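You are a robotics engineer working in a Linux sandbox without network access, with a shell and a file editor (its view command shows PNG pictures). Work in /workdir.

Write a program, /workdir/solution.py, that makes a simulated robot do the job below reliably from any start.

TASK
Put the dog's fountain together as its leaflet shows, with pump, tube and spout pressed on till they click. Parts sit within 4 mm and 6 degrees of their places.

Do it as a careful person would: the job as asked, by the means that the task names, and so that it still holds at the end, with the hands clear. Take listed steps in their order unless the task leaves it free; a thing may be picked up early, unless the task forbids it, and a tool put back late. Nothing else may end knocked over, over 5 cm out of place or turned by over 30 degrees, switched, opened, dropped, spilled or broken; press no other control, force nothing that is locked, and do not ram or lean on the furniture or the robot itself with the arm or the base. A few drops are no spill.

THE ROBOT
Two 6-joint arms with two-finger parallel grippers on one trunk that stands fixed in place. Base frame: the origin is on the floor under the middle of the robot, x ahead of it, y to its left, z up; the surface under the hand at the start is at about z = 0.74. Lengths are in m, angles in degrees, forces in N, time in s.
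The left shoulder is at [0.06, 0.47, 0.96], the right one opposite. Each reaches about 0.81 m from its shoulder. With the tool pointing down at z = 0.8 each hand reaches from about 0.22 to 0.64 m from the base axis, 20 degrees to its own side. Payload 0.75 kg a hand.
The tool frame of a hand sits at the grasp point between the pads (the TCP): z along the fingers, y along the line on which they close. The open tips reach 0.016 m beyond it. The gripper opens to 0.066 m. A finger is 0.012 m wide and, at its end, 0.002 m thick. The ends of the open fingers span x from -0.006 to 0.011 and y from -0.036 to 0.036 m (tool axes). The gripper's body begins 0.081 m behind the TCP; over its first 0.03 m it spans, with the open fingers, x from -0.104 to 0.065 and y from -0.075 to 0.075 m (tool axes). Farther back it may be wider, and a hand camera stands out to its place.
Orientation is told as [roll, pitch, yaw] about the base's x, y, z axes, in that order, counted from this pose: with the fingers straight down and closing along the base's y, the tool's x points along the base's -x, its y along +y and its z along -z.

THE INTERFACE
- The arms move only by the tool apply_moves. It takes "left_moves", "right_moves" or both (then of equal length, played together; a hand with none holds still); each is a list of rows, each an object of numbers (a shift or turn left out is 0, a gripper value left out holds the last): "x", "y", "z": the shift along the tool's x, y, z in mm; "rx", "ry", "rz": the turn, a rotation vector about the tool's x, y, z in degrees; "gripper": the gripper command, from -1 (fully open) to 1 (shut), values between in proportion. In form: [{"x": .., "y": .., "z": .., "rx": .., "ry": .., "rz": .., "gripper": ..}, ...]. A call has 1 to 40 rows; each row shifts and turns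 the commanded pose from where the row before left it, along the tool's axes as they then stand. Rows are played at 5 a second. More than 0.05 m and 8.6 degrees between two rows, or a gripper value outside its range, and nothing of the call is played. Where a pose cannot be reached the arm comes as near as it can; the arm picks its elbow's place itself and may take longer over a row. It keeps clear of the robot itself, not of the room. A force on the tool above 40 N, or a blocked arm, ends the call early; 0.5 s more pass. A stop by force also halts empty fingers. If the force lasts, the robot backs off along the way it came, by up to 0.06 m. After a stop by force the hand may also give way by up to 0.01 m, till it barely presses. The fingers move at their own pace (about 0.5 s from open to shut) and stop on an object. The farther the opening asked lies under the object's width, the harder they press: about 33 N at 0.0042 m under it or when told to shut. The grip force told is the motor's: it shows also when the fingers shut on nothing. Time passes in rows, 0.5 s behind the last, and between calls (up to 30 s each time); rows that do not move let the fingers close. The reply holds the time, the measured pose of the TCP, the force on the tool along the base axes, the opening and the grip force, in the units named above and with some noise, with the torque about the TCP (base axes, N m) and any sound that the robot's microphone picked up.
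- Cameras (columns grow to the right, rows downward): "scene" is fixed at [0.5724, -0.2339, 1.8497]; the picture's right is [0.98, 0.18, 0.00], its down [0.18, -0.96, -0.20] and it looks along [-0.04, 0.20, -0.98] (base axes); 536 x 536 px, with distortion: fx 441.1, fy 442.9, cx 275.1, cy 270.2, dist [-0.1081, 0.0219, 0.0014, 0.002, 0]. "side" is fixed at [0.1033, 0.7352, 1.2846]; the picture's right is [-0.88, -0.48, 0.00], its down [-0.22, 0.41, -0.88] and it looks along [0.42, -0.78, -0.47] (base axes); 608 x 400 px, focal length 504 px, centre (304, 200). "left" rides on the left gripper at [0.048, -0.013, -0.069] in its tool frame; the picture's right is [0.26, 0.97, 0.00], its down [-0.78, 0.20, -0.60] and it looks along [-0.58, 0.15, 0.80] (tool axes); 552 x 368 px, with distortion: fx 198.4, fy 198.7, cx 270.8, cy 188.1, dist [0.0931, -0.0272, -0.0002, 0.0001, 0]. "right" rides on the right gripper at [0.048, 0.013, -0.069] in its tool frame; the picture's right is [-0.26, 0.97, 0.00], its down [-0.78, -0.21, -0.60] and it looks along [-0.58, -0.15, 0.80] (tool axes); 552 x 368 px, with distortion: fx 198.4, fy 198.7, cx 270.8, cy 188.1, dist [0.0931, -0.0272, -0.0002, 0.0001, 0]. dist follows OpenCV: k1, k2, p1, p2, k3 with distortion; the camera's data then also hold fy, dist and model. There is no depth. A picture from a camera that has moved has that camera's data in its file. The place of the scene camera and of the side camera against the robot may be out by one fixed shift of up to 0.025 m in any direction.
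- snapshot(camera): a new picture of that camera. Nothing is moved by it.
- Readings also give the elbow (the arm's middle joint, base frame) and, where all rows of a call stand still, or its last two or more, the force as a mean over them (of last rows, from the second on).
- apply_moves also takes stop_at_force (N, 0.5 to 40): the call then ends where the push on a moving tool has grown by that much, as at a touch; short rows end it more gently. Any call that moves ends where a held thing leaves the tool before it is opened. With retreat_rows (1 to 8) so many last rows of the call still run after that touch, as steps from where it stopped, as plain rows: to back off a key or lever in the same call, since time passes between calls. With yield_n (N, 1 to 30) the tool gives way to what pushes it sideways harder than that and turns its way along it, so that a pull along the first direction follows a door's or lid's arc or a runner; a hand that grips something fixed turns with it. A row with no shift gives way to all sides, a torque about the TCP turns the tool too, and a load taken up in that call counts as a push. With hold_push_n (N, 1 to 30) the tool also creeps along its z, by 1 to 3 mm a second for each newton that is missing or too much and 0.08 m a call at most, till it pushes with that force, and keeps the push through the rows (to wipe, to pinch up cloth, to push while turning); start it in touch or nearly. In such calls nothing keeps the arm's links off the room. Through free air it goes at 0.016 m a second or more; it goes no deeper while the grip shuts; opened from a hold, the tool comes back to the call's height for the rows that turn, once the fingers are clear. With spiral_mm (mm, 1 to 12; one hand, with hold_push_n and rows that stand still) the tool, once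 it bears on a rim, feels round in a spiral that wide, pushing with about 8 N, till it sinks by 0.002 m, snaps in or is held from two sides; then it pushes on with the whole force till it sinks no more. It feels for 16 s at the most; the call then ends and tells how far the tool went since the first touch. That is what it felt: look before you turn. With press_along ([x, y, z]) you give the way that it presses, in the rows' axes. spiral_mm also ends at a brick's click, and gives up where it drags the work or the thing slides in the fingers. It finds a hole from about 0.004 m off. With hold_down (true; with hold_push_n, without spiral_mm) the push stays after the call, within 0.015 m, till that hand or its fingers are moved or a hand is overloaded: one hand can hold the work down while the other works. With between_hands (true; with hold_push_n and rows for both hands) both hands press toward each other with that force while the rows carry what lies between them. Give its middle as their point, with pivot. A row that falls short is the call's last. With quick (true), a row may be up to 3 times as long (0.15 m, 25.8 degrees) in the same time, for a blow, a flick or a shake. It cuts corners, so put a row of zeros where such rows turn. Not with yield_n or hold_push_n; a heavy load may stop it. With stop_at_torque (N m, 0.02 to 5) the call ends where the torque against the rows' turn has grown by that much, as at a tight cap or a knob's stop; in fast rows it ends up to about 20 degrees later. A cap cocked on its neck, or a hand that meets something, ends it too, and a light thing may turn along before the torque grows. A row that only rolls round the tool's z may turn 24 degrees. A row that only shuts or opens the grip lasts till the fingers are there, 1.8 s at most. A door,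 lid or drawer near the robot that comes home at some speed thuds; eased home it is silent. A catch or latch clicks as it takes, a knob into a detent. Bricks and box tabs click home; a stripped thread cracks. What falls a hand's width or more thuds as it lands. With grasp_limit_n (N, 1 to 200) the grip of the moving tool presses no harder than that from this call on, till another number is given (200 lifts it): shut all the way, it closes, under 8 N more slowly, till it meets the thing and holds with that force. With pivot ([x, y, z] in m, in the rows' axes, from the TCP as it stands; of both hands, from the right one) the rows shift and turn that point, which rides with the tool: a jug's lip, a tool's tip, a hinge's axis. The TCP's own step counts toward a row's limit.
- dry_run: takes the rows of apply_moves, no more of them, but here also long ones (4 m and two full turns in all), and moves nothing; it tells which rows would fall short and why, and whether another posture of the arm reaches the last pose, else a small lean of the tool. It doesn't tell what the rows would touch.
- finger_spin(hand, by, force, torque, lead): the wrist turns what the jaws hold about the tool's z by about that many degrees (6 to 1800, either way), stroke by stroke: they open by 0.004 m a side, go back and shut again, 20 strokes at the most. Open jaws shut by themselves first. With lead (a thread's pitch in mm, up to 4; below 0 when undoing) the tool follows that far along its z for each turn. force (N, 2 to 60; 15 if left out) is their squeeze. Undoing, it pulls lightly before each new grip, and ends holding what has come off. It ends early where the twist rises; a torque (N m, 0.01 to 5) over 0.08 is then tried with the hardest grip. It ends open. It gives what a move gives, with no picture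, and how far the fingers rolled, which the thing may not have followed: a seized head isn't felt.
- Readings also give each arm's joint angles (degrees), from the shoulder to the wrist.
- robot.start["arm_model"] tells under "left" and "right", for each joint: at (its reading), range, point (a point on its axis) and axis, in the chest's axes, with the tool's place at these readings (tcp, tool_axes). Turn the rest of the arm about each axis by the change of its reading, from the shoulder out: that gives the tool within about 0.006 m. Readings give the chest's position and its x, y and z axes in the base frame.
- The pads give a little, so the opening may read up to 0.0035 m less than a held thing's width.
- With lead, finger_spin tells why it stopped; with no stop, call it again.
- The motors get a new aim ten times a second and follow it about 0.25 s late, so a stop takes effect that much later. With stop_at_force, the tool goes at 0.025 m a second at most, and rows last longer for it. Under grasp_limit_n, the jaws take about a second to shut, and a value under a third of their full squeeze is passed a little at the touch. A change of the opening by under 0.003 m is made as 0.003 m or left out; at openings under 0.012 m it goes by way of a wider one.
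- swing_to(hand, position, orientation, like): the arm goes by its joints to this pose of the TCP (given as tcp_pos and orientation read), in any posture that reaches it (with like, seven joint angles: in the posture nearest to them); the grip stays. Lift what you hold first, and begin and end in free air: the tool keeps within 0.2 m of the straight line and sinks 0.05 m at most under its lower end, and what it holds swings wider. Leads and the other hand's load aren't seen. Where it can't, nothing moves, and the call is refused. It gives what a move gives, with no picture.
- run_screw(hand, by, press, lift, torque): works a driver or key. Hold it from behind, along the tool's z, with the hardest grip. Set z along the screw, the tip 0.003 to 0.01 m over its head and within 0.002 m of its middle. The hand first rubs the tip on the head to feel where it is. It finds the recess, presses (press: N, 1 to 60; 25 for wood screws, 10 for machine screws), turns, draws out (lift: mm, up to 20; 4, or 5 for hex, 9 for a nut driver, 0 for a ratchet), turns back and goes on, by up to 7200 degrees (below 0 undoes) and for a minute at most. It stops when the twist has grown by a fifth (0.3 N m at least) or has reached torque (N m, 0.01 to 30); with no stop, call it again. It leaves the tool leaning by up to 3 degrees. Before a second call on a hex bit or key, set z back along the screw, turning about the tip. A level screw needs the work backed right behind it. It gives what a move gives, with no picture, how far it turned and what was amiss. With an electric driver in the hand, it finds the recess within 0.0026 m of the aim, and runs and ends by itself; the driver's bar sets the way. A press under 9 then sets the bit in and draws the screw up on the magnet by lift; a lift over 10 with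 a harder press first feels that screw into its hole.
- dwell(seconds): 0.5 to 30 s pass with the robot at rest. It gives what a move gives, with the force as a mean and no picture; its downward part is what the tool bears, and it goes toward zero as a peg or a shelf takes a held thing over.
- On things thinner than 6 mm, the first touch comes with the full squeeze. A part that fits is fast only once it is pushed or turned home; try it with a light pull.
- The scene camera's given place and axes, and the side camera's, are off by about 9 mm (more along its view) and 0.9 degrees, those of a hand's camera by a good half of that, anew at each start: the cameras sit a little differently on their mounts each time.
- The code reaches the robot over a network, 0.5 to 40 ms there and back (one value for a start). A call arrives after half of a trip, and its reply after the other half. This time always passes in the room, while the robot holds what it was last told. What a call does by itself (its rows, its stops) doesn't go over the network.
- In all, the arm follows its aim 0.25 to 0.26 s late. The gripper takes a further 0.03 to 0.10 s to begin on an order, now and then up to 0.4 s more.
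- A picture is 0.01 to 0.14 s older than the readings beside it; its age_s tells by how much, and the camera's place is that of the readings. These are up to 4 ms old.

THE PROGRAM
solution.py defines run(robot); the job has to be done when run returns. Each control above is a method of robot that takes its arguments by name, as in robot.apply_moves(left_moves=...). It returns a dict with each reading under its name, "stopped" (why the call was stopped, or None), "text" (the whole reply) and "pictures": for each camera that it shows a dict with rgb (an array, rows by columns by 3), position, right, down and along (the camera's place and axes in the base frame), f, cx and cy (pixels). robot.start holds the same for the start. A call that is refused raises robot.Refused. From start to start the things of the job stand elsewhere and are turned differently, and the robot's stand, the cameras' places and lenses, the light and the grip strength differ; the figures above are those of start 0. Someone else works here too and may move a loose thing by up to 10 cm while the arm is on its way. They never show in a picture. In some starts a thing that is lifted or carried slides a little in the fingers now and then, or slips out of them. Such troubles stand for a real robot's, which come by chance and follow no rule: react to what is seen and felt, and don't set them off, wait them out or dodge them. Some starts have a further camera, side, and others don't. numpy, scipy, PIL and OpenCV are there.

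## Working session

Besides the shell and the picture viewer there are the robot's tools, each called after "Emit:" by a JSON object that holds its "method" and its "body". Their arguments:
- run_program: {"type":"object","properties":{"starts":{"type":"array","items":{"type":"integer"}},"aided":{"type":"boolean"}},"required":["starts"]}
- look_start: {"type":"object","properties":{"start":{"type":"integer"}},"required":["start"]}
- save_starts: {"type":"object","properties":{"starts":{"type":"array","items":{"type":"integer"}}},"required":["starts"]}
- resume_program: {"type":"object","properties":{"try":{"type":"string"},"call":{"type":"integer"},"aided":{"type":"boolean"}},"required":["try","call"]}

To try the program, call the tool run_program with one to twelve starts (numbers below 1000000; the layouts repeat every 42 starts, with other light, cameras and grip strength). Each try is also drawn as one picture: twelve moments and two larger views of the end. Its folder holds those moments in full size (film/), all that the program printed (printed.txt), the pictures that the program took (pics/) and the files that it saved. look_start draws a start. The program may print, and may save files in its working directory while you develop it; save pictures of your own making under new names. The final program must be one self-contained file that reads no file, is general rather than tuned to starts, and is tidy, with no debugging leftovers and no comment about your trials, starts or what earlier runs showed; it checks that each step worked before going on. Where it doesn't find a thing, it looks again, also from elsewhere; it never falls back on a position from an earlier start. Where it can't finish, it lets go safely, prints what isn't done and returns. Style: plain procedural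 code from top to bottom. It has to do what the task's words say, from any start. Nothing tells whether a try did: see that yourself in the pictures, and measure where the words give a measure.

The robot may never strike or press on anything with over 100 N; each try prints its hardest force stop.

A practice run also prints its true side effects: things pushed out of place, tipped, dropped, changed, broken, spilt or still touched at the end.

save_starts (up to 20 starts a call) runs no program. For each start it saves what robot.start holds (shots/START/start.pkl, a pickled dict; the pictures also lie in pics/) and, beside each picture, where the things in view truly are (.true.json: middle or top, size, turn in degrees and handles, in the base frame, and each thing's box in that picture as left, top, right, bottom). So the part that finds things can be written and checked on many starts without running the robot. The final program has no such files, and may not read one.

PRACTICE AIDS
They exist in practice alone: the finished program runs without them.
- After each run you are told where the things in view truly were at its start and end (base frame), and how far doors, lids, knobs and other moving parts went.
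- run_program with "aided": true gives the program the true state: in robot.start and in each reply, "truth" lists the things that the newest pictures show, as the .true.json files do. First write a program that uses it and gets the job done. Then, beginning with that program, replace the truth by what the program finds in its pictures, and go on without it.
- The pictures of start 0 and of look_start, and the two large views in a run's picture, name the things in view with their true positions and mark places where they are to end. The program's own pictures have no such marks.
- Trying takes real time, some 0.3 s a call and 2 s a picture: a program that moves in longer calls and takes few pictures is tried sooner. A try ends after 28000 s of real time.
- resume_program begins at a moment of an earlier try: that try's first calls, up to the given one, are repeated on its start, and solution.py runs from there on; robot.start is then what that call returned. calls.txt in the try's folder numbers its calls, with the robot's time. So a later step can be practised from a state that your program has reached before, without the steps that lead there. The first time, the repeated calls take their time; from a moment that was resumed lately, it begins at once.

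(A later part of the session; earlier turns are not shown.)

```bash
cd /workdir; sed -n 140,400p solution.py
```

```text
POINTING_DOWN = np.diag([-1.0, 1.0, -1.0])
OPEN = 0.066
TIP = 0.016                                          # the fingertips reach this far beyond the TCP
FINGERTIPS = np.array([2 * MM, 0, TIP])
PINCH = np.array([2, 0, 8]) * MM                     # the middle of the fingertips' faces, in the tool's frame


def links(hand, q):
    """The tool's pose at the joint angles q, with the axis of each joint and a point on it."""
    waist = about_z(q[0])
    fore = waist @ about_y(q[1] + q[2])
    rolled = fore @ about_z(q[3])
    axes = rolled @ about_y(q[4]) @ about_z(q[5])
    elbow = SHOULDER[hand] + UPPER_ARM * (waist @ about_y(q[1]))[:, 2]
    wrist = elbow + FOREARM * fore[:, 2]
    joint_axes = np.array([waist[:, 2], waist[:, 1], waist[:, 1], fore[:, 2], rolled[:, 1], axes[:, 2]])
    points = np.array([SHOULDER[hand], SHOULDER[hand], elbow, wrist, wrist, wrist])
    return pose_of(wrist + HAND_LENGTH * axes[:, 2], axes), joint_axes, points


def wrist_at(hand, pose):
    """From the shoulder to the wrist; this and the next functions also take whole arrays of poses."""
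    return pose[..., :3, 3] - HAND_LENGTH * pose[..., :3, 2] - SHOULDER[hand]


def solve_joints(hand, pose):
    x, y, z = np.moveaxis(wrist_at(hand, pose), -1, 0)
    elbow = np.arccos(np.clip((x * x + y * y + z * z - UPPER_ARM ** 2 - FOREARM ** 2) / (2 * UPPER_ARM * FOREARM), -1, 1))
    waist = np.arctan2(y, x)
    shoulder = np.arctan2(np.hypot(x, y), z) - np.arctan2(FOREARM * np.sin(elbow), UPPER_ARM + FOREARM * np.cos(elbow))
    x, y, z = np.moveaxis(pose[..., :3, :3], (-2, -1), (0, 1))
    x, y = x * np.cos(waist) + y * np.sin(waist), y * np.cos(waist) - x * np.sin(waist)
    x, z = x * np.cos(shoulder + elbow) - z * np.sin(shoulder + elbow), z * np.cos(shoulder + elbow) + x * np.sin(shoulder + elbow)
    return np.stack([waist, shoulder, elbow, np.arctan2(y[2], x[2]), np.arccos(np.clip(z[2], -1, 1)), np.arctan2(z[1], -z[0])], axis=-1)


def joints_for(hand, pose):
    """The joint readings at which the tool truly has this pose."""
    error = world.arms[hand].error
    return solve_joints(hand, shifted(pose, -error[6:9])) - error[:6]


def stretch(hand, pose):
    """The distance from the shoulder to the wrist that a pose asks for, as the arm reads it."""
    error = world.arms[hand].error
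    beyond = np.linalg.norm(wrist_at(hand, pose) - error[6:9], axis=-1) - UPPER_ARM - FOREARM
    elbow = joints_for(hand, pose)[..., 2]
    return np.sqrt(UPPER_ARM ** 2 + FOREARM ** 2 + 2 * UPPER_ARM * FOREARM * np.cos(elbow)) + np.maximum(beyond, 0)


def reachable(hand, pose, slack=0.0):
    _, shoulder, _, roll, pitch, spin = np.moveaxis(joints_for(hand, pose) / DEG, -1, 0)
    length = stretch(hand, pose)
    beyond = np.max([shoulder - 77.5, abs(roll) - 80, 14 - pitch, pitch - 120, abs(spin) - 160], axis=0)
    return (0.24 - slack < length) & (length < REACH + slack) & (beyond < 500 * slack)


def tool_pose(hand, q=None):
    """Where the tool truly is, given what has been learnt of the arm's errors."""
    arm = world.arms[hand]
    return shifted(links(hand, (arm.q if q is None else q) + arm.error[:6])[0], arm.error[6:9])


def jacobian(hand, q, point):
    """Shift and turn of a point that rides with the tool, per radian of each joint."""
    error = world.arms[hand].error
    _, axes, points = links(hand, q + error[:6])
    return np.hstack([np.cross(axes, point - error[6:9] - points), axes]).T


def within_reach(hand, pose):
    """The pose, drawn toward the shoulder as far as needed."""
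    inward = -unit(wrist_at(hand, pose) * [1, 1, 0])
    for _ in range(4):
        pose = shifted(pose, inward * max(0, stretch(hand, pose) - REACH))
    return pose


def bearing(hand, point):
    return np.arctan2(point[1] - SHOULDER[hand][1], point[0] - SHOULDER[hand][0])


def hand_axes(heading, lean=0.0):
    """Tool axes with the jaws closing level and across the heading, the fingers leaning along it."""
    return about_z(heading) @ about_y(-lean) @ POINTING_DOWN


def listen(reply):
    world.clicks += any(line.startswith("heard") and ("snap" in line or "click" in line) for line in reply["text"].splitlines())


def take_readings(reply):
    for hand, arm in world.arms.items():
        roll, pitch, yaw = np.array(reply[hand + "_orientation"]) * DEG
        axes = about_z(yaw) @ about_y(pitch) @ about_x(roll) @ POINTING_DOWN
        arm.q = solve_joints(hand, pose_of(reply[hand + "_tcp_pos"], axes))
        arm.angles = reply[hand + "_joint angles"]
        arm.width, arm.squeeze = reply[hand + "_gripper_width"], reply[hand + "_grip_force"]
    listen(reply)


def leads(hand, q):
    """How far the command has to lead each joint when it turns backward (row 0) or forward (row 1)."""
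    upper, fore = np.sin(q[1]), np.sin(q[1] + q[2])
    return world.arms[hand].trim + DEG * np.array([
        [-0.25, -0.25 - 1.55 * upper - 0.76 * fore, -1.15, -0.08, -0.1, -0.3],
        [0.2, 0.1 - 0.62 * upper - 0.1 * fore, -0.12, 0.08, 0.1, 0.3]])


def play(hand, commands, rest=0):
    """Send joint commands as rows of apply_moves."""
    arm = world.arms[hand]
    poses, width = [links(hand, arm.command)[0]], arm.width
    for command in commands:
        first, goal = poses[-1], links(hand, command)[0]
        distance, angle = gap_between(first, goal)
        count = int(max(distance / 0.048, angle / (8.3 * DEG))) + 1
        poses += [between(first, goal, (i + 1) / count) for i in range(count)]
    steps = [step_from(inverse(first) @ second) / np.repeat([MM, DEG], 3) for first, second in zip(poses, poses[1:])]
    rows = [dict(zip(("x", "y", "z", "rx", "ry", "rz"), step.tolist())) for step in steps] + [{}] * rest
    for first in range(0, len(rows), 40):
        reply = world.robot.apply_moves(**{hand + "_moves": rows[first:first + 40]})
        take_readings(reply)
        if reply["stopped"]:
            arm.command, arm.adrift = arm.q.copy(), True
            if "left the tool" in reply["stopped"] and abs(arm.width - width) < 3 * MM:
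                # The jaws have not shut, so the part may only have crept; the next picture will tell.
                nearest = np.argmin([np.abs(command - arm.q).sum() for command in commands])
                return play(hand, commands[nearest:], rest)
            if "measured" not in reply["stopped"]:
                anchor(hand)
            raise Trouble(f"the {hand} arm {reply['stopped']}")
    arm.command = np.array(commands[-1])


def anchor(hand):
    """Swing to where the arm is, in free air; its command, which a stop sets adrift, is then known exactly."""
    arm = world.arms[hand]
    command = arm.q + leads(hand, arm.q).mean(0)
    pose = links(hand, command)[0]
    axes = pose[:3, :3] @ POINTING_DOWN
    angles = np.array([np.arctan2(axes[2, 1], axes[2, 2]), -np.arcsin(axes[2, 0]), yaw_of(axes)]) / DEG
    arm.adrift = False
    take_readings(world.robot.swing_to(hand=hand, position=pose[:3, 3].tolist(), orientation=angles.tolist(),
                                       like=list(arm.angles)))
    arm.command = command


def follow(hand, poses):
    """Go through poses, with each joint's command leading by its friction and sag."""
    arm = world.arms[hand]
    commands, last = [], arm.q
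    for pose in poses:
        q = joints_for(hand, pose)
        moving = np.abs(q - last) > 0.12 * DEG
        arm.forward = np.where(moving, q > last, arm.forward)
        last = np.where(moving, q, last)
        lead = leads(hand, q)
        commands.append(q + np.where(arm.forward, lead[1], lead[0]))
    play(hand, commands)


def straight(first, second, step=0.03):
    distance, angle = gap_between(first, second)
    count = int(max(distance / step, angle / (6 * DEG))) + 1
    return [between(first, second, (i + 1) / count) for i in range(count)]


def glide(hand, goal, step=0.03):
    follow(hand, [within_reach(hand, pose) for pose in straight(tool_pose(hand), goal, step)])


def nudge(hand, goal, point, lift=True, free=True):
    """One fine correction of a point on the tool. The wrist has little friction and does the sideways
    part; the shoulder does the height; waist and elbow rest."""
    arm = world.arms[hand]
    now = tool_pose(hand)
    miss = apply(goal, point) - apply(now, point)
    twist = turn_vector(goal[:3, :3] @ now[:3, :3].T)[2]
    rates = jacobian(hand, arm.q, apply(now, point))
    used, rows = ([1, 3, 4, 5], [0, 1, 2, 5]) if lift else ([3, 4, 5], [0, 1, 5])
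    wanted = arm.q.copy()
    wanted[used] += np.linalg.solve(rates[rows][:, used], np.r_[miss, 0, 0, twist][rows])
    lead = leads(hand, arm.q)
    command = wanted + lead.mean(0)
    if lift:
        arm.forward[1] = wanted[1] > arm.q[1]
        command[1] = wanted[1] + lead[int(arm.forward[1]), 1]
    # The robot ignores very small changes of its aim; a short roll to and fro makes it take them.
    play(hand, [command + [0, 0, 0, 0, 0, 1.3 * DEG], command])
    if free:
        off = np.clip(wanted - arm.q, -0.6 * DEG, 0.6 * DEG)
        arm.trim += off * [0.5, 0, 0.5, 0.2, 0.2, 0.2]
        arm.trim[int(arm.forward[1]), 1] += 0.4 * off[1] * lift
        arm.trim = np.clip(arm.trim, -DEG, DEG)


def settle(hand, goal, point, across, height=1.5 * MM, twist=2 * DEG):
    """Correct until a point on the tool is where the goal has it. Returns False if something is in the way."""
    arm, far = world.arms[hand], 0
    for count in range(12):
        now = tool_pose(hand)
        miss = apply(goal, point) - apply(now, point)
        off = joints_for(hand, goal) - arm.q
        far = far + 1 if np.linalg.norm(miss) > 0.012 else 0
        if far > 4:
            return False
        if count < 3 and max(abs(off[0]) / 0.4, abs(off[2]) / 0.8) > DEG:
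            follow(hand, [goal])
            off = np.clip(joints_for(hand, goal) - arm.q, -DEG, DEG)
            arm.trim[arm.forward[:3].astype(int), [0, 1, 2]] += 0.5 * off[:3]
        elif np.hypot(miss[0], miss[1]) > across or abs(miss[2]) > height or abs(yaw_of(goal @ inverse(now))) > twist:
            nudge(hand, goal, point, lift=abs(miss[2]) > 0.7 * height)
        else:
            break
    return True


def height_over(hand, goal, point):
    return (apply(tool_pose(hand), point) - apply(goal, point))[2]


def sink(hand, goal, point, floor):
    """Go down over the goal in short steps, to the height `floor` above it or till something bears the hand.
    Returns the height at which it came to rest."""
    stalls = 0
    while (before := height_over(hand, goal, point)) > floor + 1.5 * MM and stalls < (3 if before > 2 * MM else 1):
        step = min(before - floor, 7 * MM) if stalls == 0 else (3 + 3.5 * stalls) * MM
        nudge(hand, raised(goal, before - step), point, free=False)
        stalls = 0 if before - height_over(hand, goal, point) > min(step / 3, 1.5 * MM) else stalls + 1
    return before


def bear_down(hand, q, point, force):
    """Push straight down through a point on the tool, with the joints holding these angles."""
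    lead = leads(hand, q)
    command = q + lead.mean(0) - force * jacobian(hand, world.arms[hand].q, apply(tool_pose(hand), point))[2] / STIFFNESS
    command[1] += (lead[1, 1] - lead[0, 1]) / 2
    play(hand, [command], rest=1)


def relax(hand):
    """Take the load off what the hand touches."""
    bear_down(hand, world.arms[hand].q, PINCH, 0)


def set_jaws(hand, width, **limit):
    arm = world.arms[hand]
    q, command, row = arm.q, arm.command, {"gripper": float(np.clip(1 - 2 * width / OPEN, -1, 1))}
    reply = world.robot.apply_moves(**{hand + "_moves": [row]}, **limit)
    take_readings(reply)
    if reply["stopped"]:
        arm.command, arm.adrift = q, True
        play(hand, [command])


# ---------------------------------------------------------------- the shapes of the parts

CELL, RIM = 0.25 * MM, 45 * MM                       # grid and margin of the distance tables
ANY, DARK, BLUE, INDIGO = np.array([[0, 0, 0], [1, 0, 0], [0, 1, 0], [0, 0.8, 0.7]])
```

```bash
cd /workdir; sed -n 1195,1300p solution.py; echo ......; sed -n 1565,1675p solution.py
```

```text
# ---------------------------------------------------------------- getting about

def held_by(hand):
    return next((name for name, stay in world.parts.items() if stay.base == hand), None)


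def safe_height(hand):
    """The height of the TCP from which hand and load pass over everything."""
    load = held_by(hand)
    top = max([BOARD_TOP + SHAPES["tube"].height] + [corners_of(name)[:, 2].max() for name in world.parts if name != load])
    hang = tool_pose(hand)[2, 3] - corners_of(load)[:, 2].min() if load else 0
    return top + max(hang, TIP) + 0.03


def rise(hand):
    now = tool_pose(hand)
    if now[2, 3] < safe_height(hand) - 8 * MM:
        glide(hand, raised(now, safe_height(hand) - now[2, 3]), 0.02)


def travel(hand, goal):
    """Up, across with the joints turning evenly, and down to the goal."""
    rise(hand)
    if world.arms[hand].adrift:
        anchor(hand)
    first, last = tool_pose(hand), within_reach(hand, raised(goal, max(0, safe_height(hand) - goal[2, 3])))
    start, end = world.arms[hand].q, joints_for(hand, last)
    count = int(max(gap_between(first, last)[0] / 0.035, np.abs(end - start).max() / (6 * DEG))) + 1
    poses = []
    for share in np.arange(1, count + 1) / count:
        pose = tool_pose(hand, start + share * (end - start))
        poses.append(within_reach(hand, raised(pose, first[2, 3] + share * (last[2, 3] - first[2, 3]) - pose[2, 3])))
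    follow(hand, poses)
    if last[2, 3] > goal[2, 3]:
        glide(hand, goal, 0.02)


def park(hand):
    """Out of the way of the other arm and of the scene camera."""
    heading = np.sign(SHOULDER[hand][1]) * 25 * DEG
    pose = pose_of(SHOULDER[hand] + about_z(heading) @ [0.25, 0, 0.02], hand_axes(heading))
    if gap_between(tool_pose(hand), pose)[0] > 0.06:
        travel(hand, pose)


def take_turn(hand):
    park(HANDS[1 - HANDS.index(hand)])


def viewpoint(hand, point, spin, lean, distance):
    """A pose from which the hand's camera sees a point clear of the fingers."""
    axes = hand_axes(bearing(hand, point) + spin * DEG, lean * DEG)
    pose = pose_of(point - axes @ (distance * unit(np.array([-0.22, 0, 1])) + mount(hand)[:3, 3]), axes)
    return within_reach(hand, raised(pose, max(0, safe_height(hand) + 0.01 - pose[2, 3])))


def distance_from(hand, point):
    return np.linalg.norm(np.asarray(point)[..., :2] - SHOULDER[hand][:2], axis=-1)


# ---------------------------------------------------------------- planning

def goes_on(mate, seat, entries, home, grip, width, reach, relay, clicks=False, sides=(0,)):
    """How a part goes onto its mate, all in mm: the height of its foot above the basin's, the heights above
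    that at which it enters something and under which it is in, the height and width at which it is held,
    how far beyond the arm's easy reach it can be fitted, and the cost of setting it down on the way."""
    return SimpleNamespace(mate=mate, seats=[pose_of([x * MM, 0, seat * MM]) for x in sides], entries=np.array(entries) * MM,
                           home=home * MM, grip=grip * MM, width=width * MM, reach=reach * MM, relay=relay, clicks=clicks)


FITTINGS = {"pump": goes_on("basin", 6, [4], 3.3, 19, 39.8, 65, 1.5, clicks=True),
            "ring": goes_on("pump", 11, [25], 6, 15, 57.6, 65, 1.5),
            "tube": goes_on("pump", 36, [10], 4.5, 42, 16, 115, 5, clicks=True),
            "tray": goes_on("tube", 46, [66, 29], 6, 19, 29.5, 115, 3),
            "filter": goes_on("tray", 50.4, [3.5], 2.5, 13.5, 52, 115, 1.5, sides=(-56, 56)),
            "plate": goes_on("tube", 68, [44, 7], 4.5, 22, 31.5, 125, 3),
            "cap": goes_on("tube", 102, [10], 5, 20, 41.5, 125, 1.5, clicks=True)}
ORDER = ("pump", "ring", "tube", "tray", "first filter", "second filter", "plate", "cap")
EASY_REACH = 0.58
MIDDLE = np.array([0.42, 0])                         # of the ground that both hands reach
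HAND_BOXES = (((-27, 27), (-80, 80), (-99, -71)), ((40, 67), (-30, 30), (-88, -61)),
              ((-125, -45), (-35, 35), (-140, -92)), ((-40, 40), (-40, 40), (-200, -110)))
HAND_BODY = np.concatenate([np.stack(np.meshgrid(*[np.linspace(low, high, (high - low) // 18 + 2) for low, high in box]), -1).reshape(-1, 3)
                            for box in HAND_BOXES]) * MM
HEADINGS = np.arange(0, 360, 10) * DEG


def opening_for(name):
    """How wide the jaws open round a thing; less if it lies, as it may then be close to something."""
    if name == "basin":
        return 0.035
    return min(OPEN, FITTINGS[kind_of(name)].width + (0.01 if tilt_of(place_of(name)) > 45 * DEG else 0.018))


def hand_points(width):
    corners = finger_corners(width)
    rings = np.concatenate([corners, (corners + np.roll(corners, 1, axis=2)) / 2], axis=2)
    return np.concatenate([np.linspace(rings[:, :-1], rings[:, 1:], 4, endpoint=False).reshape(-1, 3), HAND_BODY])


def layout(name, pose):
    """Where everything is if this thing is at that pose."""
    carried = {other: pose @ stay.pose for other, stay in world.parts.items() if stay.base == name}
    places = {**{other: place_of(other) for other in world.parts}, **carried, name: pose}
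    return {**places, "corners": places["basin"]}

......
# A ring that has caught on the pump: its tilt, and how far its middle is then beside and above the pump's foot.
WEDGES = np.array([(8, 1.1, 24), (12, 1.3, 27.5), (17, 2.2, 29.5), (22, 3.7, 30), (29, 6, 30.5),
                   (36, 8.6, 30), (45, 15, 29.5), (54, 20, 29)]) * [DEG, MM, MM]


def picture(camera):
    """Pictures lag behind the readings, so the arms come to rest first."""
    take_readings(world.robot.dwell(seconds=0.5))
    reply = world.robot.snapshot(camera=camera)
    listen(reply)
    return view_from(camera, reply["pictures"][camera])


def is_expected(fit):
    return fit is not None and fit.surprise < 25


def resting_stay(name):
    """The stay that changes when this part is moved: a fitted part goes with the basin."""
    return world.parts["basin" if name in world.done else name]


def lose(name):
    """Forget where a part is, but not where it was."""
    world.losses.insert(0, (name, middle_of(kind_of(name), place_of(name))[:2]))
    del world.parts[name]


def refute(name):
    """What was taken for this part is something else."""
    world.refuted.append((kind_of(name), place_of(name)))
    lose(name)


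def loosen(stay, deviation):
    """Allow for a thing having shifted by about so much since it was last seen."""
    pose = stay.pose
    if stay.base is None:
        pose, at_rest = resting(stay.kind, pose)
        deviation = np.r_[deviation[:2], at_rest[2:5], deviation[5]]
    loosened = new_stay(stay.name, pose, deviation, stay.base)
    loosened.seen = stay.seen
    return loosened


def worth(fit):
    """How well a fit matches, less for its being far from what was expected."""
    return fit.share - max(fit.surprise - 8, 0) / 100 if is_expected(fit) else 0


def sight_moved(view, name):
    """Look for a thing where it should be. If it is in a hand or fits poorly there, see whether it has moved."""
    fit, mover = sight(view, name), resting_stay(name)
    held = mover.base in HANDS
    for deviation in SHIFTS if mover.base is None else SLIPS:
        if held or worth(fit) < 0.65:
            before = dict(world.parts), list(world.stays), world.spread
            loosen(mover, deviation)
            if worth(other := sight(view, name)) > worth(fit) + 0.05 and (other.share > 0.55 or not held):
                fit = other
            else:
                world.parts, world.stays, world.spread = before
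    return fit


def look(hand, *wanted, fingers=False):
    """Learn from all that a hand's camera shows. Returns whether it shows the wanted things."""
    view = picture(hand)
    if fingers:
        sight_fingers(view)
    eye, missing = camera_pose(view)[:3, 3], set(wanted)
    names = [name for name in PARTS if name in world.parts and world.parts[name].base in (None, "basin", hand)]
    for name in sorted(names, key=lambda name: np.linalg.norm(place_of(name)[:3, 3] - eye) ** 2 / SHAPES[kind_of(name)].half[0]):
        before, stay = dict(world.parts), world.parts[name]
        fit = sight_moved(view, name) if name in wanted else sight(view, name)
        if is_expected(fit) and fit.matched > 15 and (stay.seen or stay.base or is_convincing(view, stay.kind, fit)):
            record(view, world.parts[name], fit)
            resting_stay(name).seen = True
            missing.discard(name)
            if fingers or name in wanted:
                solve(2)
        else:
            world.parts = before
    solve(2)
    for name in missing:
        resting_stay(name).seen = False
    return not missing


def look_for_wedge(hand):
    """Whether the ring is seen to have caught on the pump; if so, its place is taken from the picture."""
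    world.parts.pop("ring", None)
    look(hand)
    view, pump, seat = picture(hand), place_of("pump"), place_of("basin") @ FITTINGS["ring"].seats[0]
    leaning = [pose_of([beside, 0, above], about_y(tilt)) @ pose_of([0, 0, -0.011]) for tilt, beside, above in WEDGES]
    groups = [[pump @ pose_of(0, about_z(heading)) @ pose for heading in HEADINGS[::2]] for pose in leaning]
    fit = best_fit(view, "ring", groups + [[seat]], doubt(1, 1.2, 2, 3))
    if fit and fit.share > 0.55 and (pose := camera_pose(view) @ fit.pose)[2, 3] > seat[2, 3] + 2.2 * MM:
        record(view, new_stay("ring", pose, doubt(2, 2, 3, 2)), fit)
        world.parts["ring"].seen = True
    return "ring" in world.parts


def look_at(hand, name, spin=0, lean=15, distance=0.24, **options):
    take_turn(hand)
    travel(hand, viewpoint(hand, middle_of(kind_of(name), place_of(name)), spin, lean, distance))
    return look(hand, name, **options)


def nearest_hand(place):
    return min(HANDS, key=lambda hand: distance_from(hand, place))
```

```bash
cd /workdir; sed -n 1785,2143p solution.py
```

```text
# Where to try for an opening that was missed. Pictures leave most doubt along the tool's x.
GROPING = np.array([(0, 0, 0), (-2, 0, 0), (2, 0, 0), (0.5, 1.5, 0), (-0.5, -1.5, 0),
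                    (-4, 0, 0), (4, 0, 0), (-2, 1.7, 0), (2, -1.7, 0)]) * MM


def fumble(name, tool, reason, imagined=False):
    """Give up a grasp with the tool at this pose, and shun it from now on. If nothing was there,
    or after a second failure at one place, the part is searched for afresh."""
    world.shunned.append(tool)
    place = middle_of(kind_of(name), place_of(name))
    world.parts[name].seen = False
    if imagined:
        refute(name)
    elif name != "basin" and any(other == name and np.linalg.norm(place - earlier) < 0.05 for other, earlier in world.fumbles):
        lose(name)
    world.fumbles.append((name, place))
    raise Trouble(reason)


def approach(hand, name, grasp):
    """Bring the open jaws down round a thing, looking on the way."""
    take_turn(hand)
    set_jaws(hand, opening_for(name))
    planned = place_of(name) @ grasp
    above = corners_of(name)[:, 2].max() - apply(planned, PINCH)[2] + 0.014
    travel(hand, raised(planned, above + 0.025))
    for height in (above + 0.025, above):
        # From here, a part that has fallen over may well be hidden.
        if not (look(hand, name) or is_askew(place_of(name))) or gap_between(place_of(name) @ grasp, planned)[0] > 0.02:
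            fumble(name, planned, f"the {name} is not where it was")
        goal = place_of(name) @ grasp
        if height > above:
            glide(hand, raised(goal, above), 0.01)
        if not (free := settle(hand, raised(goal, above), PINCH, 1.5 * MM, 4 * MM)):
            break
    if not free or sink(hand, goal, PINCH, 2 * MM) > 5 * MM:
        fumble(name, goal, f"the fingers do not get down round the {name}")
    settle(hand, goal, PINCH, 0.9 * MM, 1.2 * MM)


def is_held(hand, name):
    """The opening tells; as the jaws stop short on the foam, there the squeeze or the picture has to."""
    if name == "ring":
        return world.arms[hand].squeeze > 0.4 or world.parts[name].seen
    return abs(world.arms[hand].width + 1.2 * MM - FITTINGS[kind_of(name)].width) < 3 * MM


def pick_up(hand, name, grasp):
    fitting = FITTINGS[kind_of(name)]
    approach(hand, name, grasp)
    if name == "ring":
        # The foam is only nipped; the jaws take a while to come to rest on it.
        set_jaws(hand, 0.05, grasp_limit_n=1.5)
        take_readings(world.robot.dwell(seconds=2.5))
    else:
        set_jaws(hand, 0, grasp_limit_n=200)
    if not is_held(hand, name):
        empty = world.arms[hand].width < 1.5 * MM
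        set_jaws(hand, opening_for(name))
        fumble(name, tool_pose(hand), f"the fingers did not get hold of the {name}", empty and is_askew(place_of(name)))
    held = inverse(tool_pose(hand)) @ place_of(name)
    held = shifted(held, [0, -apply(held, [0, 0, fitting.grip])[1], 0])
    world.source = place_of(name)
    new_stay(name, held, CREEP, hand)
    glide(hand, raised(tool_pose(hand), 0.02), 0.005)
    rise(hand)
    check_hold(hand, name, np.r_[np.array([0.6, 0.4, 2.5]) * MM, np.array([1.5, 3, 3]) * DEG])


def check_hold(hand, name, deviation=CREEP):
    """Look at the part in a hand, and make sure that it is still there."""
    loosen(world.parts[name], deviation)
    look(hand, name)
    if not is_held(hand, name):
        raise Trouble(f"the {name} has slipped in the fingers")


def look_at_fountain(hand):
    """Take the fountain's place afresh, as this hand sees it from where it is."""
    loosen(world.parts["basin"], doubt(1.5, 1, 1, 0.7))
    if name := held_by(hand):
        loosen(world.parts[name], CREEP)
    look(hand, *filter(None, [name]), fountain_top())
    if not world.parts["basin"].seen:
        raise Trouble("the basin is not where it was")


def let_go(hand, name):
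    """Open the jaws and draw the hand straight up."""
    pose = place_of(name)
    set_jaws(hand, opening_for(name))
    glide(hand, raised(tool_pose(hand), SHAPES[kind_of(name)].height * (name != "basin") / 2 + 0.04), 0.01)
    return pose


def set_down(hand, name, spots=()):
    """Put the part in a hand down on the board: at one of these poses, or else wherever that can be done."""
    plans = (plan_release(hand, name, choice) for choice in chain([spots], askew_places(name), [[world.source]]))
    if not (plan := next(filter(None, plans), None)):
        raise Trouble(f"there is no room to set the {name} down")
    travel(hand, raised(plan.target @ inverse(world.parts[name].pose), 0.03))
    loosen(world.parts[name], CREEP)
    look(hand, name)
    goal, foot = plan.target @ inverse(world.parts[name].pose), world.parts[name].pose[:3, 3]
    glide(hand, raised(goal, 0.018), 0.01)
    sink(hand, goal, foot, -4 * MM)
    relax(hand)
    loosen(new_stay(name, let_go(hand, name), SHIFTS[0]), SHIFTS[0])
    look(hand, name)


def shift_basin(plan):
    """Pinch the basin's wall, lift that side a little and slide it over the board."""
    hand = plan.hand
    approach(hand, "basin", plan.grasp)
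    set_jaws(hand, 0, grasp_limit_n=200)
    if not 1.5 * MM < world.arms[hand].width < 9 * MM:
        raise Trouble("the fingers did not get hold of the basin")
    goal = plan.target @ inverse(place_of("basin")) @ tool_pose(hand)
    glide(hand, raised(tool_pose(hand), 0.012), 0.004)
    glide(hand, raised(goal, 0.012), 0.01)
    lead = np.zeros(3)
    for _ in range(2):
        lead += (goal[:3, 3] - tool_pose(hand)[:3, 3]) * [0.9, 0.9, 0]
        follow(hand, [shifted(raised(goal, 0.012), lead)])
    glide(hand, raised(tool_pose(hand), goal[2, 3] - tool_pose(hand)[2, 3]), 0.004)
    new_stay("basin", resting("basin", tool_pose(hand) @ inverse(goal) @ plan.target)[0], doubt(8, 0.3, 0.2, 5))
    let_go(hand, "basin")
    look(hand, "basin")


def aim(name, seat):
    """The tool's pose that brings the held part to its seat, in line with what it goes onto."""
    mate = FITTINGS[kind_of(name)].mate
    pose = place_of("basin") @ seat
    if mate != "basin":
        top = [seat[0, 3], 0, SHAPES[mate].height]
        off = apply(place_of(mate), top) - apply(place_of("basin") @ FITTINGS[mate].seats[0], top)
        pose = shifted(pose, off * [1, 1, 0])
    return pose @ inverse(world.parts[name].pose)


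def feed_in(hand, name, seat, offset):
    """Line the held part up above each opening and lower it. Returns how high above its seat it came to rest."""
    fitting, large = FITTINGS[kind_of(name)], not SHAPES[kind_of(name)].round
    for number, entry in enumerate(fitting.entries):
        if number == 0:
            glide(hand, raised(aim(name, seat), entry + 9 * MM), 0.01)
            check_hold(hand, name)
            goal, foot = shifted(aim(name, seat), offset), world.parts[name].pose[:3, 3]
        elif (height := sink(hand, goal, foot, entry + 7 * MM)) > entry + 10 * MM:
            return height
        settle(hand, raised(goal, entry + 5 * MM), foot, 1.5 * MM if number else 0.5 * MM, 2 * MM, (0.4 if large else 3) * DEG)
    if name == "ring":
        return twist_on(hand, goal, foot, entry)
    height = sink(hand, goal, foot, -4 * MM)
    return rock_in(hand, goal, foot, height) if large and height > 1.5 * MM else height


def twisted(goal, foot, degrees):
    """The tool's pose that turns the held part about its upright axis."""
    return pose_of(apply(goal, foot), about_z(degrees * DEG) @ goal[:3, :3]) @ pose_of(-foot)


def rock_in(hand, goal, foot, height):
    """A large part that rests high has a corner on the basin's rim: turn it to and fro till it drops, and lower it."""
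    for twist in (1.5, 3, 0, -1.5, -3, 0):
        nudge(hand, raised(twisted(goal, foot, twist), height - 4 * MM), foot, free=False)
        if height_over(hand, goal, foot) < height - 2 * MM:
            break
    return sink(hand, twisted(goal, foot, twist), foot, -4 * MM)


def twist_on(hand, goal, foot, entry):
    """The nipped ring is too narrow for the pump: let it round out at the mouth, and twist it down in loose jaws."""
    sink(hand, goal, foot, entry - 1.5 * MM)
    settle(hand, raised(goal, entry - MM), foot, MM, 2.5 * MM, 5 * DEG)
    set_jaws(hand, 0.0545, grasp_limit_n=200)
    take_readings(world.robot.dwell(seconds=1))
    for height, twist in ((19, 8), (14, -8), (9, 8), (6, 0)):
        nudge(hand, raised(twisted(goal, foot, twist), height * MM), foot, free=False)
    return 0


def press_home(hand, name, seat, clicks):
    """Push harder and harder till the click. The wrist leans against any drift to the side."""
    q, start, foot = world.arms[hand].q.copy(), tool_pose(hand), world.parts[name].pose[:3, 3]
    middle = apply(between(start, aim(name, seat), 0.5), PINCH)
    for force in range(9, 40, 3):
        now = apply(tool_pose(hand), PINCH)
        drift = now - middle
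        astray = np.hypot(*drift[:2]) > 4.5 * MM or drift[2] < -8 * MM or gap_between(start, tool_pose(hand))[1] > 7 * DEG
        if world.clicks > clicks or astray:
            break
        q[[3, 4]] -= 0.5 * np.linalg.solve(jacobian(hand, q, now)[:2, [3, 4]], drift[:2])
        bear_down(hand, q, foot, force)
    return world.clicks > clicks


def insert(hand, name, seat):
    """Put the part in a hand into its seat."""
    fitting, clicks = FITTINGS[kind_of(name)], world.clicks
    travel(hand, raised(aim(name, seat), max(fitting.entries[0] + 0.025, 0.06)))
    if SHAPES[kind_of(name)].round:
        look_at_fountain(hand)
    if not any(feed_in(hand, name, seat, about_z(yaw_of(tool_pose(hand))) @ offset) < fitting.home for offset in GROPING):
        raise Trouble(f"the {name} does not go in")
    clicked = fitting.clicks and press_home(hand, name, seat, clicks)
    if name != "ring":
        relax(hand)
    if fitting.clicks and not clicked:
        raise Trouble(f"the {name} does not click")
    let_go(hand, name)
    confirm(hand, name, seat)


def off_seat(name, pose, seat):
    """How far a part is off its seat, both given in the basin's frame, as a share of what is allowed.
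    A large part that is even a little aslant has caught on an edge."""
    off = apply(pose, [0, 0, 0.01]) - apply(seat, [0, 0, 0.01])
    slant = (6 if SHAPES[kind_of(name)].round else 1.4) * DEG
    return max(np.hypot(off[0], off[1]) / (3.4 * MM), abs(off[2]) / (3.4 * MM), tilt_of(pose) / slant)


def confirm(hand, name, seat):
    """Count a part as fitted if it has clicked or is seen to sit in its seat; else it is loose again."""
    seat = pose_of(seat[:3, 3])
    if FITTINGS[kind_of(name)].clicks:
        new_stay(name, seat, doubt(0.3, 0.5, 0.5, 0.1), "basin")
    else:
        loosen(world.parts["basin"], doubt(2, 1, 1, 1))
        if name == "ring":
            free_ring(hand)
        new_stay(name, seat, doubt(2, 3, 3, 2), "basin")
        if not (look(hand, name) or look_at(hand, name)):
            lose(name)
            raise Trouble(f"the {name} is not in its seat")
        stay = world.parts[name]
        if off_seat(name, stay.pose, seat) > 1:
            new_stay(name, place_of(name), doubt(2, 2, 3, 2)).seen = True
            raise Trouble(f"the {name} does not sit right")
        stay.guess, stay.weight = seat, np.diag(doubt(1.2, 1, 0.5, 1) ** -2)
        solve()
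    world.done.append(name)


def free_ring(hand):
    """As long as the ring is seen to be wedged on the pump, stroke it level with the shut fingers."""
    for _ in range(4):
        if not look_for_wedge(hand):
            return
        if not (poses := plan_stroke(hand)):
            break
        set_jaws(hand, 0, grasp_limit_n=200)
        travel(hand, raised(poses[0], 0.025))
        settle(hand, raised(poses[0], 0.012), FINGERTIPS, 1.2 * MM, 3 * MM, 5 * DEG)
        for pose in poses:
            nudge(hand, pose, FINGERTIPS, free=False)
        glide(hand, raised(tool_pose(hand), 0.055), 0.01)
        set_jaws(hand, OPEN)
    raise Trouble("the ring is wedged on the pump")


# ---------------------------------------------------------------- the job

def fetch(name):
    """Take a part in the hand that can fit it, or else do what makes that possible."""
    fitting, place = FITTINGS[kind_of(name)], place_of(name)
    if name in ("pump", "ring", "tube", "tray") and not any(map(over_basin, loose_parts()[1:])):
        coming = ORDER[ORDER.index(name):3 if name != "tray" else None]
        if plan := plan_shift(coming, 1.5 if name in ("pump", "tray") else 5):
            return shift_basin(plan)
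    plan = plan_fitting(name, place)
    moved, relay = name, None
    if tilt_of(place) > (35 if plan and name != "tube" else 10) * DEG:
        relay = plan_righting(name, 0) or plan_righting(name, 4 * MM) or plan_righting(name, 8 * MM)
    elif plan is None or plan.cost > 6 + fitting.relay:
        relay = plan_relay(name, plan.cost if plan else np.inf)
        if not (plan or relay):
            moved, relay = plan_clearing()
    if relay:
        pick_up(relay.hand, moved, relay.grasp)
        return set_down(relay.hand, moved, [relay.target])
    if plan is None:
        raise Trouble(f"there is no way to bring the {name} to its seat")
    if not SHAPES[kind_of(name)].round and not over_basin(name):
        # The part will hide the basin, so look at that first from where the hand will then be.
        take_turn(plan.hand)
        tools = np.array([plan.target @ pose_of(0, about_z(yaw)) @ plan.grasp for yaw in (0, np.pi)])
        travel(plan.hand, raised(tools[np.argmin(effort(plan.hand, tools))], fitting.entries[0] + 0.02))
        look_at_fountain(plan.hand)
    pick_up(plan.hand, name, plan.grasp)


def over_basin(name):
    return beyond_footprint("basin", place_of("basin"), place_of(name)[:3, 3]) < 0


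def advance(name):
    """One move on the way to having this part in its place."""
    if "peg" not in world.parts:
        get_bearings()
    survey()
    pose = inverse(place_of("basin")) @ place_of(name)
    for seat in free_seats(name):
        seated = off_seat(name, pose, seat) < 0.85 and not FITTINGS[kind_of(name)].clicks
        if seated or name == "ring" and np.hypot(*middle_of(name, pose)[:2]) < 0.025:
            look_at(hand := nearest_hand(place_of(name)[:3, 3]), name, distance=0.16)
            return confirm(hand, name, seat)
    fetch(name)
    if (hand := world.parts[name].base) in HANDS:
        if plan := plan_release(hand, name, [place_of("basin") @ seat for seat in free_seats(name)]):
            return insert(hand, name, inverse(place_of("basin")) @ plan.target)
        world.shunned.append(world.source @ inverse(world.parts[name].pose))
        raise Trouble(f"the {name} cannot be fitted as it is held")


def regroup():
    """After a mishap: put down what a hand still holds, and lift both hands clear."""
    for hand, arm in world.arms.items():
        if (name := held_by(hand)) and (arm.width < 1.5 * MM or (name == "ring" or arm.adrift) and not is_held(hand, name)):
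            lose(name)
        if name := held_by(hand):
            look(hand, name)
            set_down(hand, name)
        elif arm.width < 0.01:
            set_jaws(hand, opening_for("basin"))
        rise(hand)
        set_jaws(hand, OPEN)


def attempt(step, *arguments):
    try:
        step(*arguments)
    except (Trouble, world.robot.Refused, np.linalg.LinAlgError) as trouble:
        print(f"Trouble: {trouble}.")
        return False
    return True


def build():
    for name in ORDER[len(world.done):]:
        for _ in range(10):
            if name not in world.done and not attempt(advance, name) and not any(attempt(regroup) for _ in range(3)):
                break
        if name not in world.done:
            break
    for hand in HANDS:
        attempt(set_jaws, hand, OPEN)
        attempt(park, hand)
    left = [name for name in ORDER if name not in world.done]
    print(f"Not fitted: {', '.join(left)}." if left else "The fountain is put together.")


def run(robot):
    world.robot = robot
    start_knowledge(robot.start)
    build()
```

```bash
cd /workdir/work; echo; cat hook_ring2.py; echo; cat dev.py | head -80; cat mont.py; cat resume.txt
```

```text
# ring experiments
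class Done(BaseException): pass
RNG=np.random.default_rng(int(os.getcwd().split('start')[1]))
def T(): return [t for t in S.truth if 'ring' in t['name']][0]
def st():
    t=T(); p=[t for t in S.truth if 'pump' in t['name']][0]; o=(np.array(t['centre'])-p['centre'])*1000
    return f"o{np.hypot(*o[:2]):.0f}z{t['centre'][2]*1000-750:.0f}t{t['tilt']:.0f}"
def seated(): return T()['centre'][2]<.774 and T()['tilt']<4
def ring_trials(name):
    plan=plan_fitting('ring',place_of('ring'))
    hand=plan.hand; grasp=plan.grasp; seat=FITTINGS['ring'].seats[0]; arm=W.arms[hand]
    for trial,(mode,off) in enumerate(MODES):
        L=[mode,off]
        try:
            try:
                approach(hand,'ring',grasp)
                set_jaws(hand,.050,grasp_limit_n=1.5); L.append(f'{arm.width*1000:.1f}')
                o=W.robot.dwell(seconds=2); take_readings(o); L.append(f'{arm.width*1000:.1f}/{o[hand+"_grip_force"]}')
                held=inverse(tool_pose(hand))@place_of(name); held=shifted(held,[0,-apply(held,[0,0,.015])[1],0])
                new_stay(name,held,CREEP,hand)
                glide(hand,raised(tool_pose(hand),0.035),0.005); rise(hand); check_hold(hand,name,np.r_[np.array([0.6, 0.4, 2.5]) * MM, np.array([1.5, 3, 3]) * DEG])
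                s=inverse(place_of('basin'))@plan_release(hand,name,[place_of('basin')@seat]).target
                travel(hand,raised(aim(name,s),0.06)); look_at_fountain(hand)
                offset=about_z(RNG.uniform(0,7))@[off*MM,0,0]
                feed_in(hand,name,s,offset); L+=['mouth',st()]
                goal,foot=shifted(aim(name,s),offset),W.parts[name].pose[:3,3]
                if mode=='B':
                    set_jaws(hand,.0545,grasp_limit_n=200); L.append(st()); take_readings(W.robot.dwell(seconds=1)); L+=[f'w{arm.width*1000:.1f}',st()]
                    for hh,tw in ((19,8),(14,-8),(9,8),(6,0)): nudge(hand,pose_of(apply(goal,foot)+[0,0,hh*MM],about_z(tw*DEG)@goal[:3,:3])@pose_of(-foot),foot,free=False); L.append(st())
                if mode!='C': set_jaws(hand,.0585); take_readings(W.robot.dwell(seconds=1))
                set_jaws(hand,OPEN); L+=['open',st()]
                grasp=inverse(place_of('basin')@seat)@goal
            except Trouble as t: L.append('TROUBLE '+str(t)[-30:]); set_jaws(hand,OPEN); L.append(st())
            W.parts.pop('ring'); glide(hand,raised(tool_pose(hand),.05),.01)
            if arm.adrift: anchor(hand)
            for k in range(4):
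                if not look_for_wedge(hand): break
                L.append(f'| see{tilt_of(place_of("ring"))/DEG:.0f}')
                p=plan_stroke(); h=p.hand
                take_turn(h); set_jaws(h,0,grasp_limit_n=200); travel(h,raised(p.poses[0],.025)); settle(h,raised(p.poses[0],.012),FINGERTIPS,1.2*MM,3*MM,5*DEG)
                up=unit(place_of('ring')[:3,2]*[1,1,0]); L.append(f'jaw{np.arccos(abs(up@p.poses[0][:3,1]))/DEG:.0f}')
                for pose in p.poses: nudge(h,pose,FINGERTIPS,free=False); L.append(f"{T()['tilt']:.0f}")
                L.append(str(miss(h,p.poses[-1],FINGERTIPS)))
                glide(h,raised(tool_pose(h),.055),.01); set_jaws(h,OPEN); L.append(st())
                if h!=hand: new_stay(name,place_of('basin')@seat,doubt(1,1,1,1)); look_at(hand,name)
        finally: out('@@',*L)
        if not seated(): break
        new_stay(name,place_of('basin')@seat,doubt(1,1,1,1)).seen=True
    raise Trouble('end')
MODES=[('B',0),('A',2.5),('C',0),('A',0),('B',0),('A',0),('B',0),('C',0),('A',5),('B',0),('A',2.5),('A',8)]
_a=G['advance']
def a2(n):
    if n!='ring': return _a(n)
    survey()
    if not plan_fitting('ring',place_of('ring')): return _a(n)
    try: ring_trials(n)
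    except Trouble as t: out('@@ >>',t)
    raise Done()
G['advance']=a2
_b=G['build']
def b2():
    try: _b()
    except Done: pass
G['build']=b2

import numpy as np, pickle, os
from scipy.spatial.transform import Rotation as Rot
R0=np.diag([-1.,1,-1])
def ori(rpy): return Rot.from_euler('xyz',rpy,degrees=True).as_matrix()@R0
def rpy(R): return Rot.from_matrix(R@R0).as_euler('xyz',degrees=True)
def pose(r,h): return np.array(r[h+'_tcp_pos']), ori(r[h+'_orientation'])
class S: pass
def out(*a):
    with open('log.txt','a') as f: print(*a,file=f)
S.log=[]; S.shots=[]
def begin(robot):
    S.robot=robot; S.r=robot.start
    S.cmd={h:pose(S.r,h) for h in ('left','right')}
    S.model=robot.start.get('arm_model')
    S.truth=robot.start.get('truth')
def thing(n,k=0): return [t for t in S.truth if n in t['name']][k]
def rows_to(h,p,R,step=0.03,astep=6,n=None):
    p0,Ra=S.cmd[h]; p=np.array(p,float)
    rv=Rot.from_matrix(Ra.T@R).as_rotvec()
    n=n or max(1,int(np.ceil(max(np.linalg.norm(p-p0)/step,np.degrees(np.linalg.norm(rv))/astep))))
    rows=[]; Rc=Ra
    for i in range(n):
        d=Rc.T@(p-p0)/n*1000; a=np.degrees(rv)/n
        rows.append(dict(x=d[0],y=d[1],z=d[2],rx=a[0],ry=a[1],rz=a[2]))
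        Rc=Rc@Rot.from_rotvec(rv/n).as_matrix()
    S.cmd[h]=(p,R)
    return [{k:float(v) for k,v in r.items()} for r in rows]
def note(h,tag):
    r=S.r; p,R=pose(r,h); pc,Rc=S.cmd[h]
    out(f"{tag:10s} t={r['time_s']:.1f} {h[0]} p={p} rpy={r[h+'_orientation']} err={np.round((p-pc)*1000,1)} {np.round(np.degrees(Rot.from_matrix(R@Rc.T).as_rotvec()),1)} F={r[h+'_wrist_force']} w={r[h+'_gripper_width']} g={r[h+'_grip_force']} {r['stopped'] or ''} {r.get('sound','')}")
    S.log.append((tag,h,pc.copy(),Rc.copy(),{k:v for k,v in r.items() if k not in('pictures',)}))
def move(h,rows,tag='move',**kw):
    for i in range(0,len(rows),40):
        S.r=S.robot.apply_moves(**{h+'_moves':rows[i:i+40]},**kw)
    note(h,tag); return S.r
def goto(h,p,R,tag='goto',step=0.03,astep=6,still=0,**kw):
    return move(h,rows_to(h,p,R,step,astep)+[{}]*still,tag,**kw)
def grip(h,g,**kw): return move(h,[{'gripper':g}],'grip',**kw)
def dwell(h,s):
    S.r=S.robot.dwell(seconds=s); note(h,'dwell'); return S.r
def snap(c,tag=''):
    o=S.robot.snapshot(camera=c); p=o['pictures'][c]
    if 'truth' in o: S.truth_now=o['truth']
    S.shots.append(dict(tag=tag,cam=c,pic=p,r={k:v for k,v in S.r.items() if k not in ('pictures',)},truth=o.get('truth')))
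    return p
def save():
    pickle.dump(dict(log=S.log,shots=S.shots,model=S.model,truth=S.truth),open('data.pkl','wb'))
SH={'left':np.array([0.06,0.47,0.96]),'right':np.array([0.06,-0.47,0.96])}
L1,L2,L3=0.3058,0.3,0.1997
def azim(h,p): return np.degrees(np.arctan2(p[1]-SH[h][1],p[0]-SH[h][0]))
def stretch(h,p,R): return np.linalg.norm(np.array(p)-R[:,2]*L3-SH[h])
def reach(h,p,R): return stretch(h,p,R)<0.598
def Rz(a): return Rot.from_euler('z',a,degrees=True).as_matrix()
def Ry(a): return Rot.from_euler('y',a,degrees=True).as_matrix()
def Rx(a): return Rot.from_euler('x',a,degrees=True).as_matrix()
def lean(az,tilt,spin=0): return Rz(az)@Ry(-tilt)@Rz(spin)@R0
def ik(h,p,R):
    w=np.array(p)-R[:,2]*L3-SH[h]; az=np.arctan2(w[1],w[0]); r=np.hypot(w[0],w[1]); d=np.linalg.norm(w)
    el=np.arccos(np.clip((d*d-L1*L1-L2*L2)/(2*L1*L2),-1,1))
    a1=np.arctan2(r,w[2])-np.arctan2(L2*np.sin(el),L1+L2*np.cos(el))
    M=(Rot.from_euler('ZY',[az,a1+el]).as_matrix()).T@R
    a,b,c=Rot.from_matrix(M).as_euler('ZYZ')
    return np.degrees([az,a1,el,a,b,c])
def fk(h,q):
    az,a1,el,a,b,c=np.radians(q)
    A=Rot.from_euler('ZY',[az,a1]).as_matrix(); B=Rot.from_euler('ZY',[az,a1+el]).as_matrix(); R=B@Rot.from_euler('ZYZ',[a,b,c]).as_matrix()
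    return SH[h]+A[:,2]*L1+B[:,2]*L2+R[:,2]*L3,R
import pickle, json, numpy as np, cv2, sys
from PIL import Image
def load(i): return pickle.load(open(f'/workdir/shots/{i}/start.pkl','rb'))
def truth(i,c='scene'): return json.load(open(f'/workdir/shots/{i}/pics/000_{c}.true.json'))['things']
if __name__=='__main__':
    for k in range(0,30,6):
        ims=[load(i)['pictures']['scene']['rgb'] for i in range(k,k+6)]
        print([im.shape for im in ims])
        ims=[cv2.resize(im,(536,536)) for im in ims]
        Image.fromarray(np.vstack([np.hstack(ims[:3]),np.hstack(ims[3:])])).save(f'/workdir/work/m{k}.png')
    for i in range(30):
        s=load(i)
        print(i,list(s['pictures']), s['left_tcp_pos'], s['right_tcp_pos'], s['chest position'], s['pictures']['scene']['position'], s['pictures']['scene']['f'])
        for t in truth(i): print('   ',t['name'],t['centre'],t['size'],t['yaw'],t['tilt'],t['foot_top_z'])
057_start80/ck_429.pkl
```

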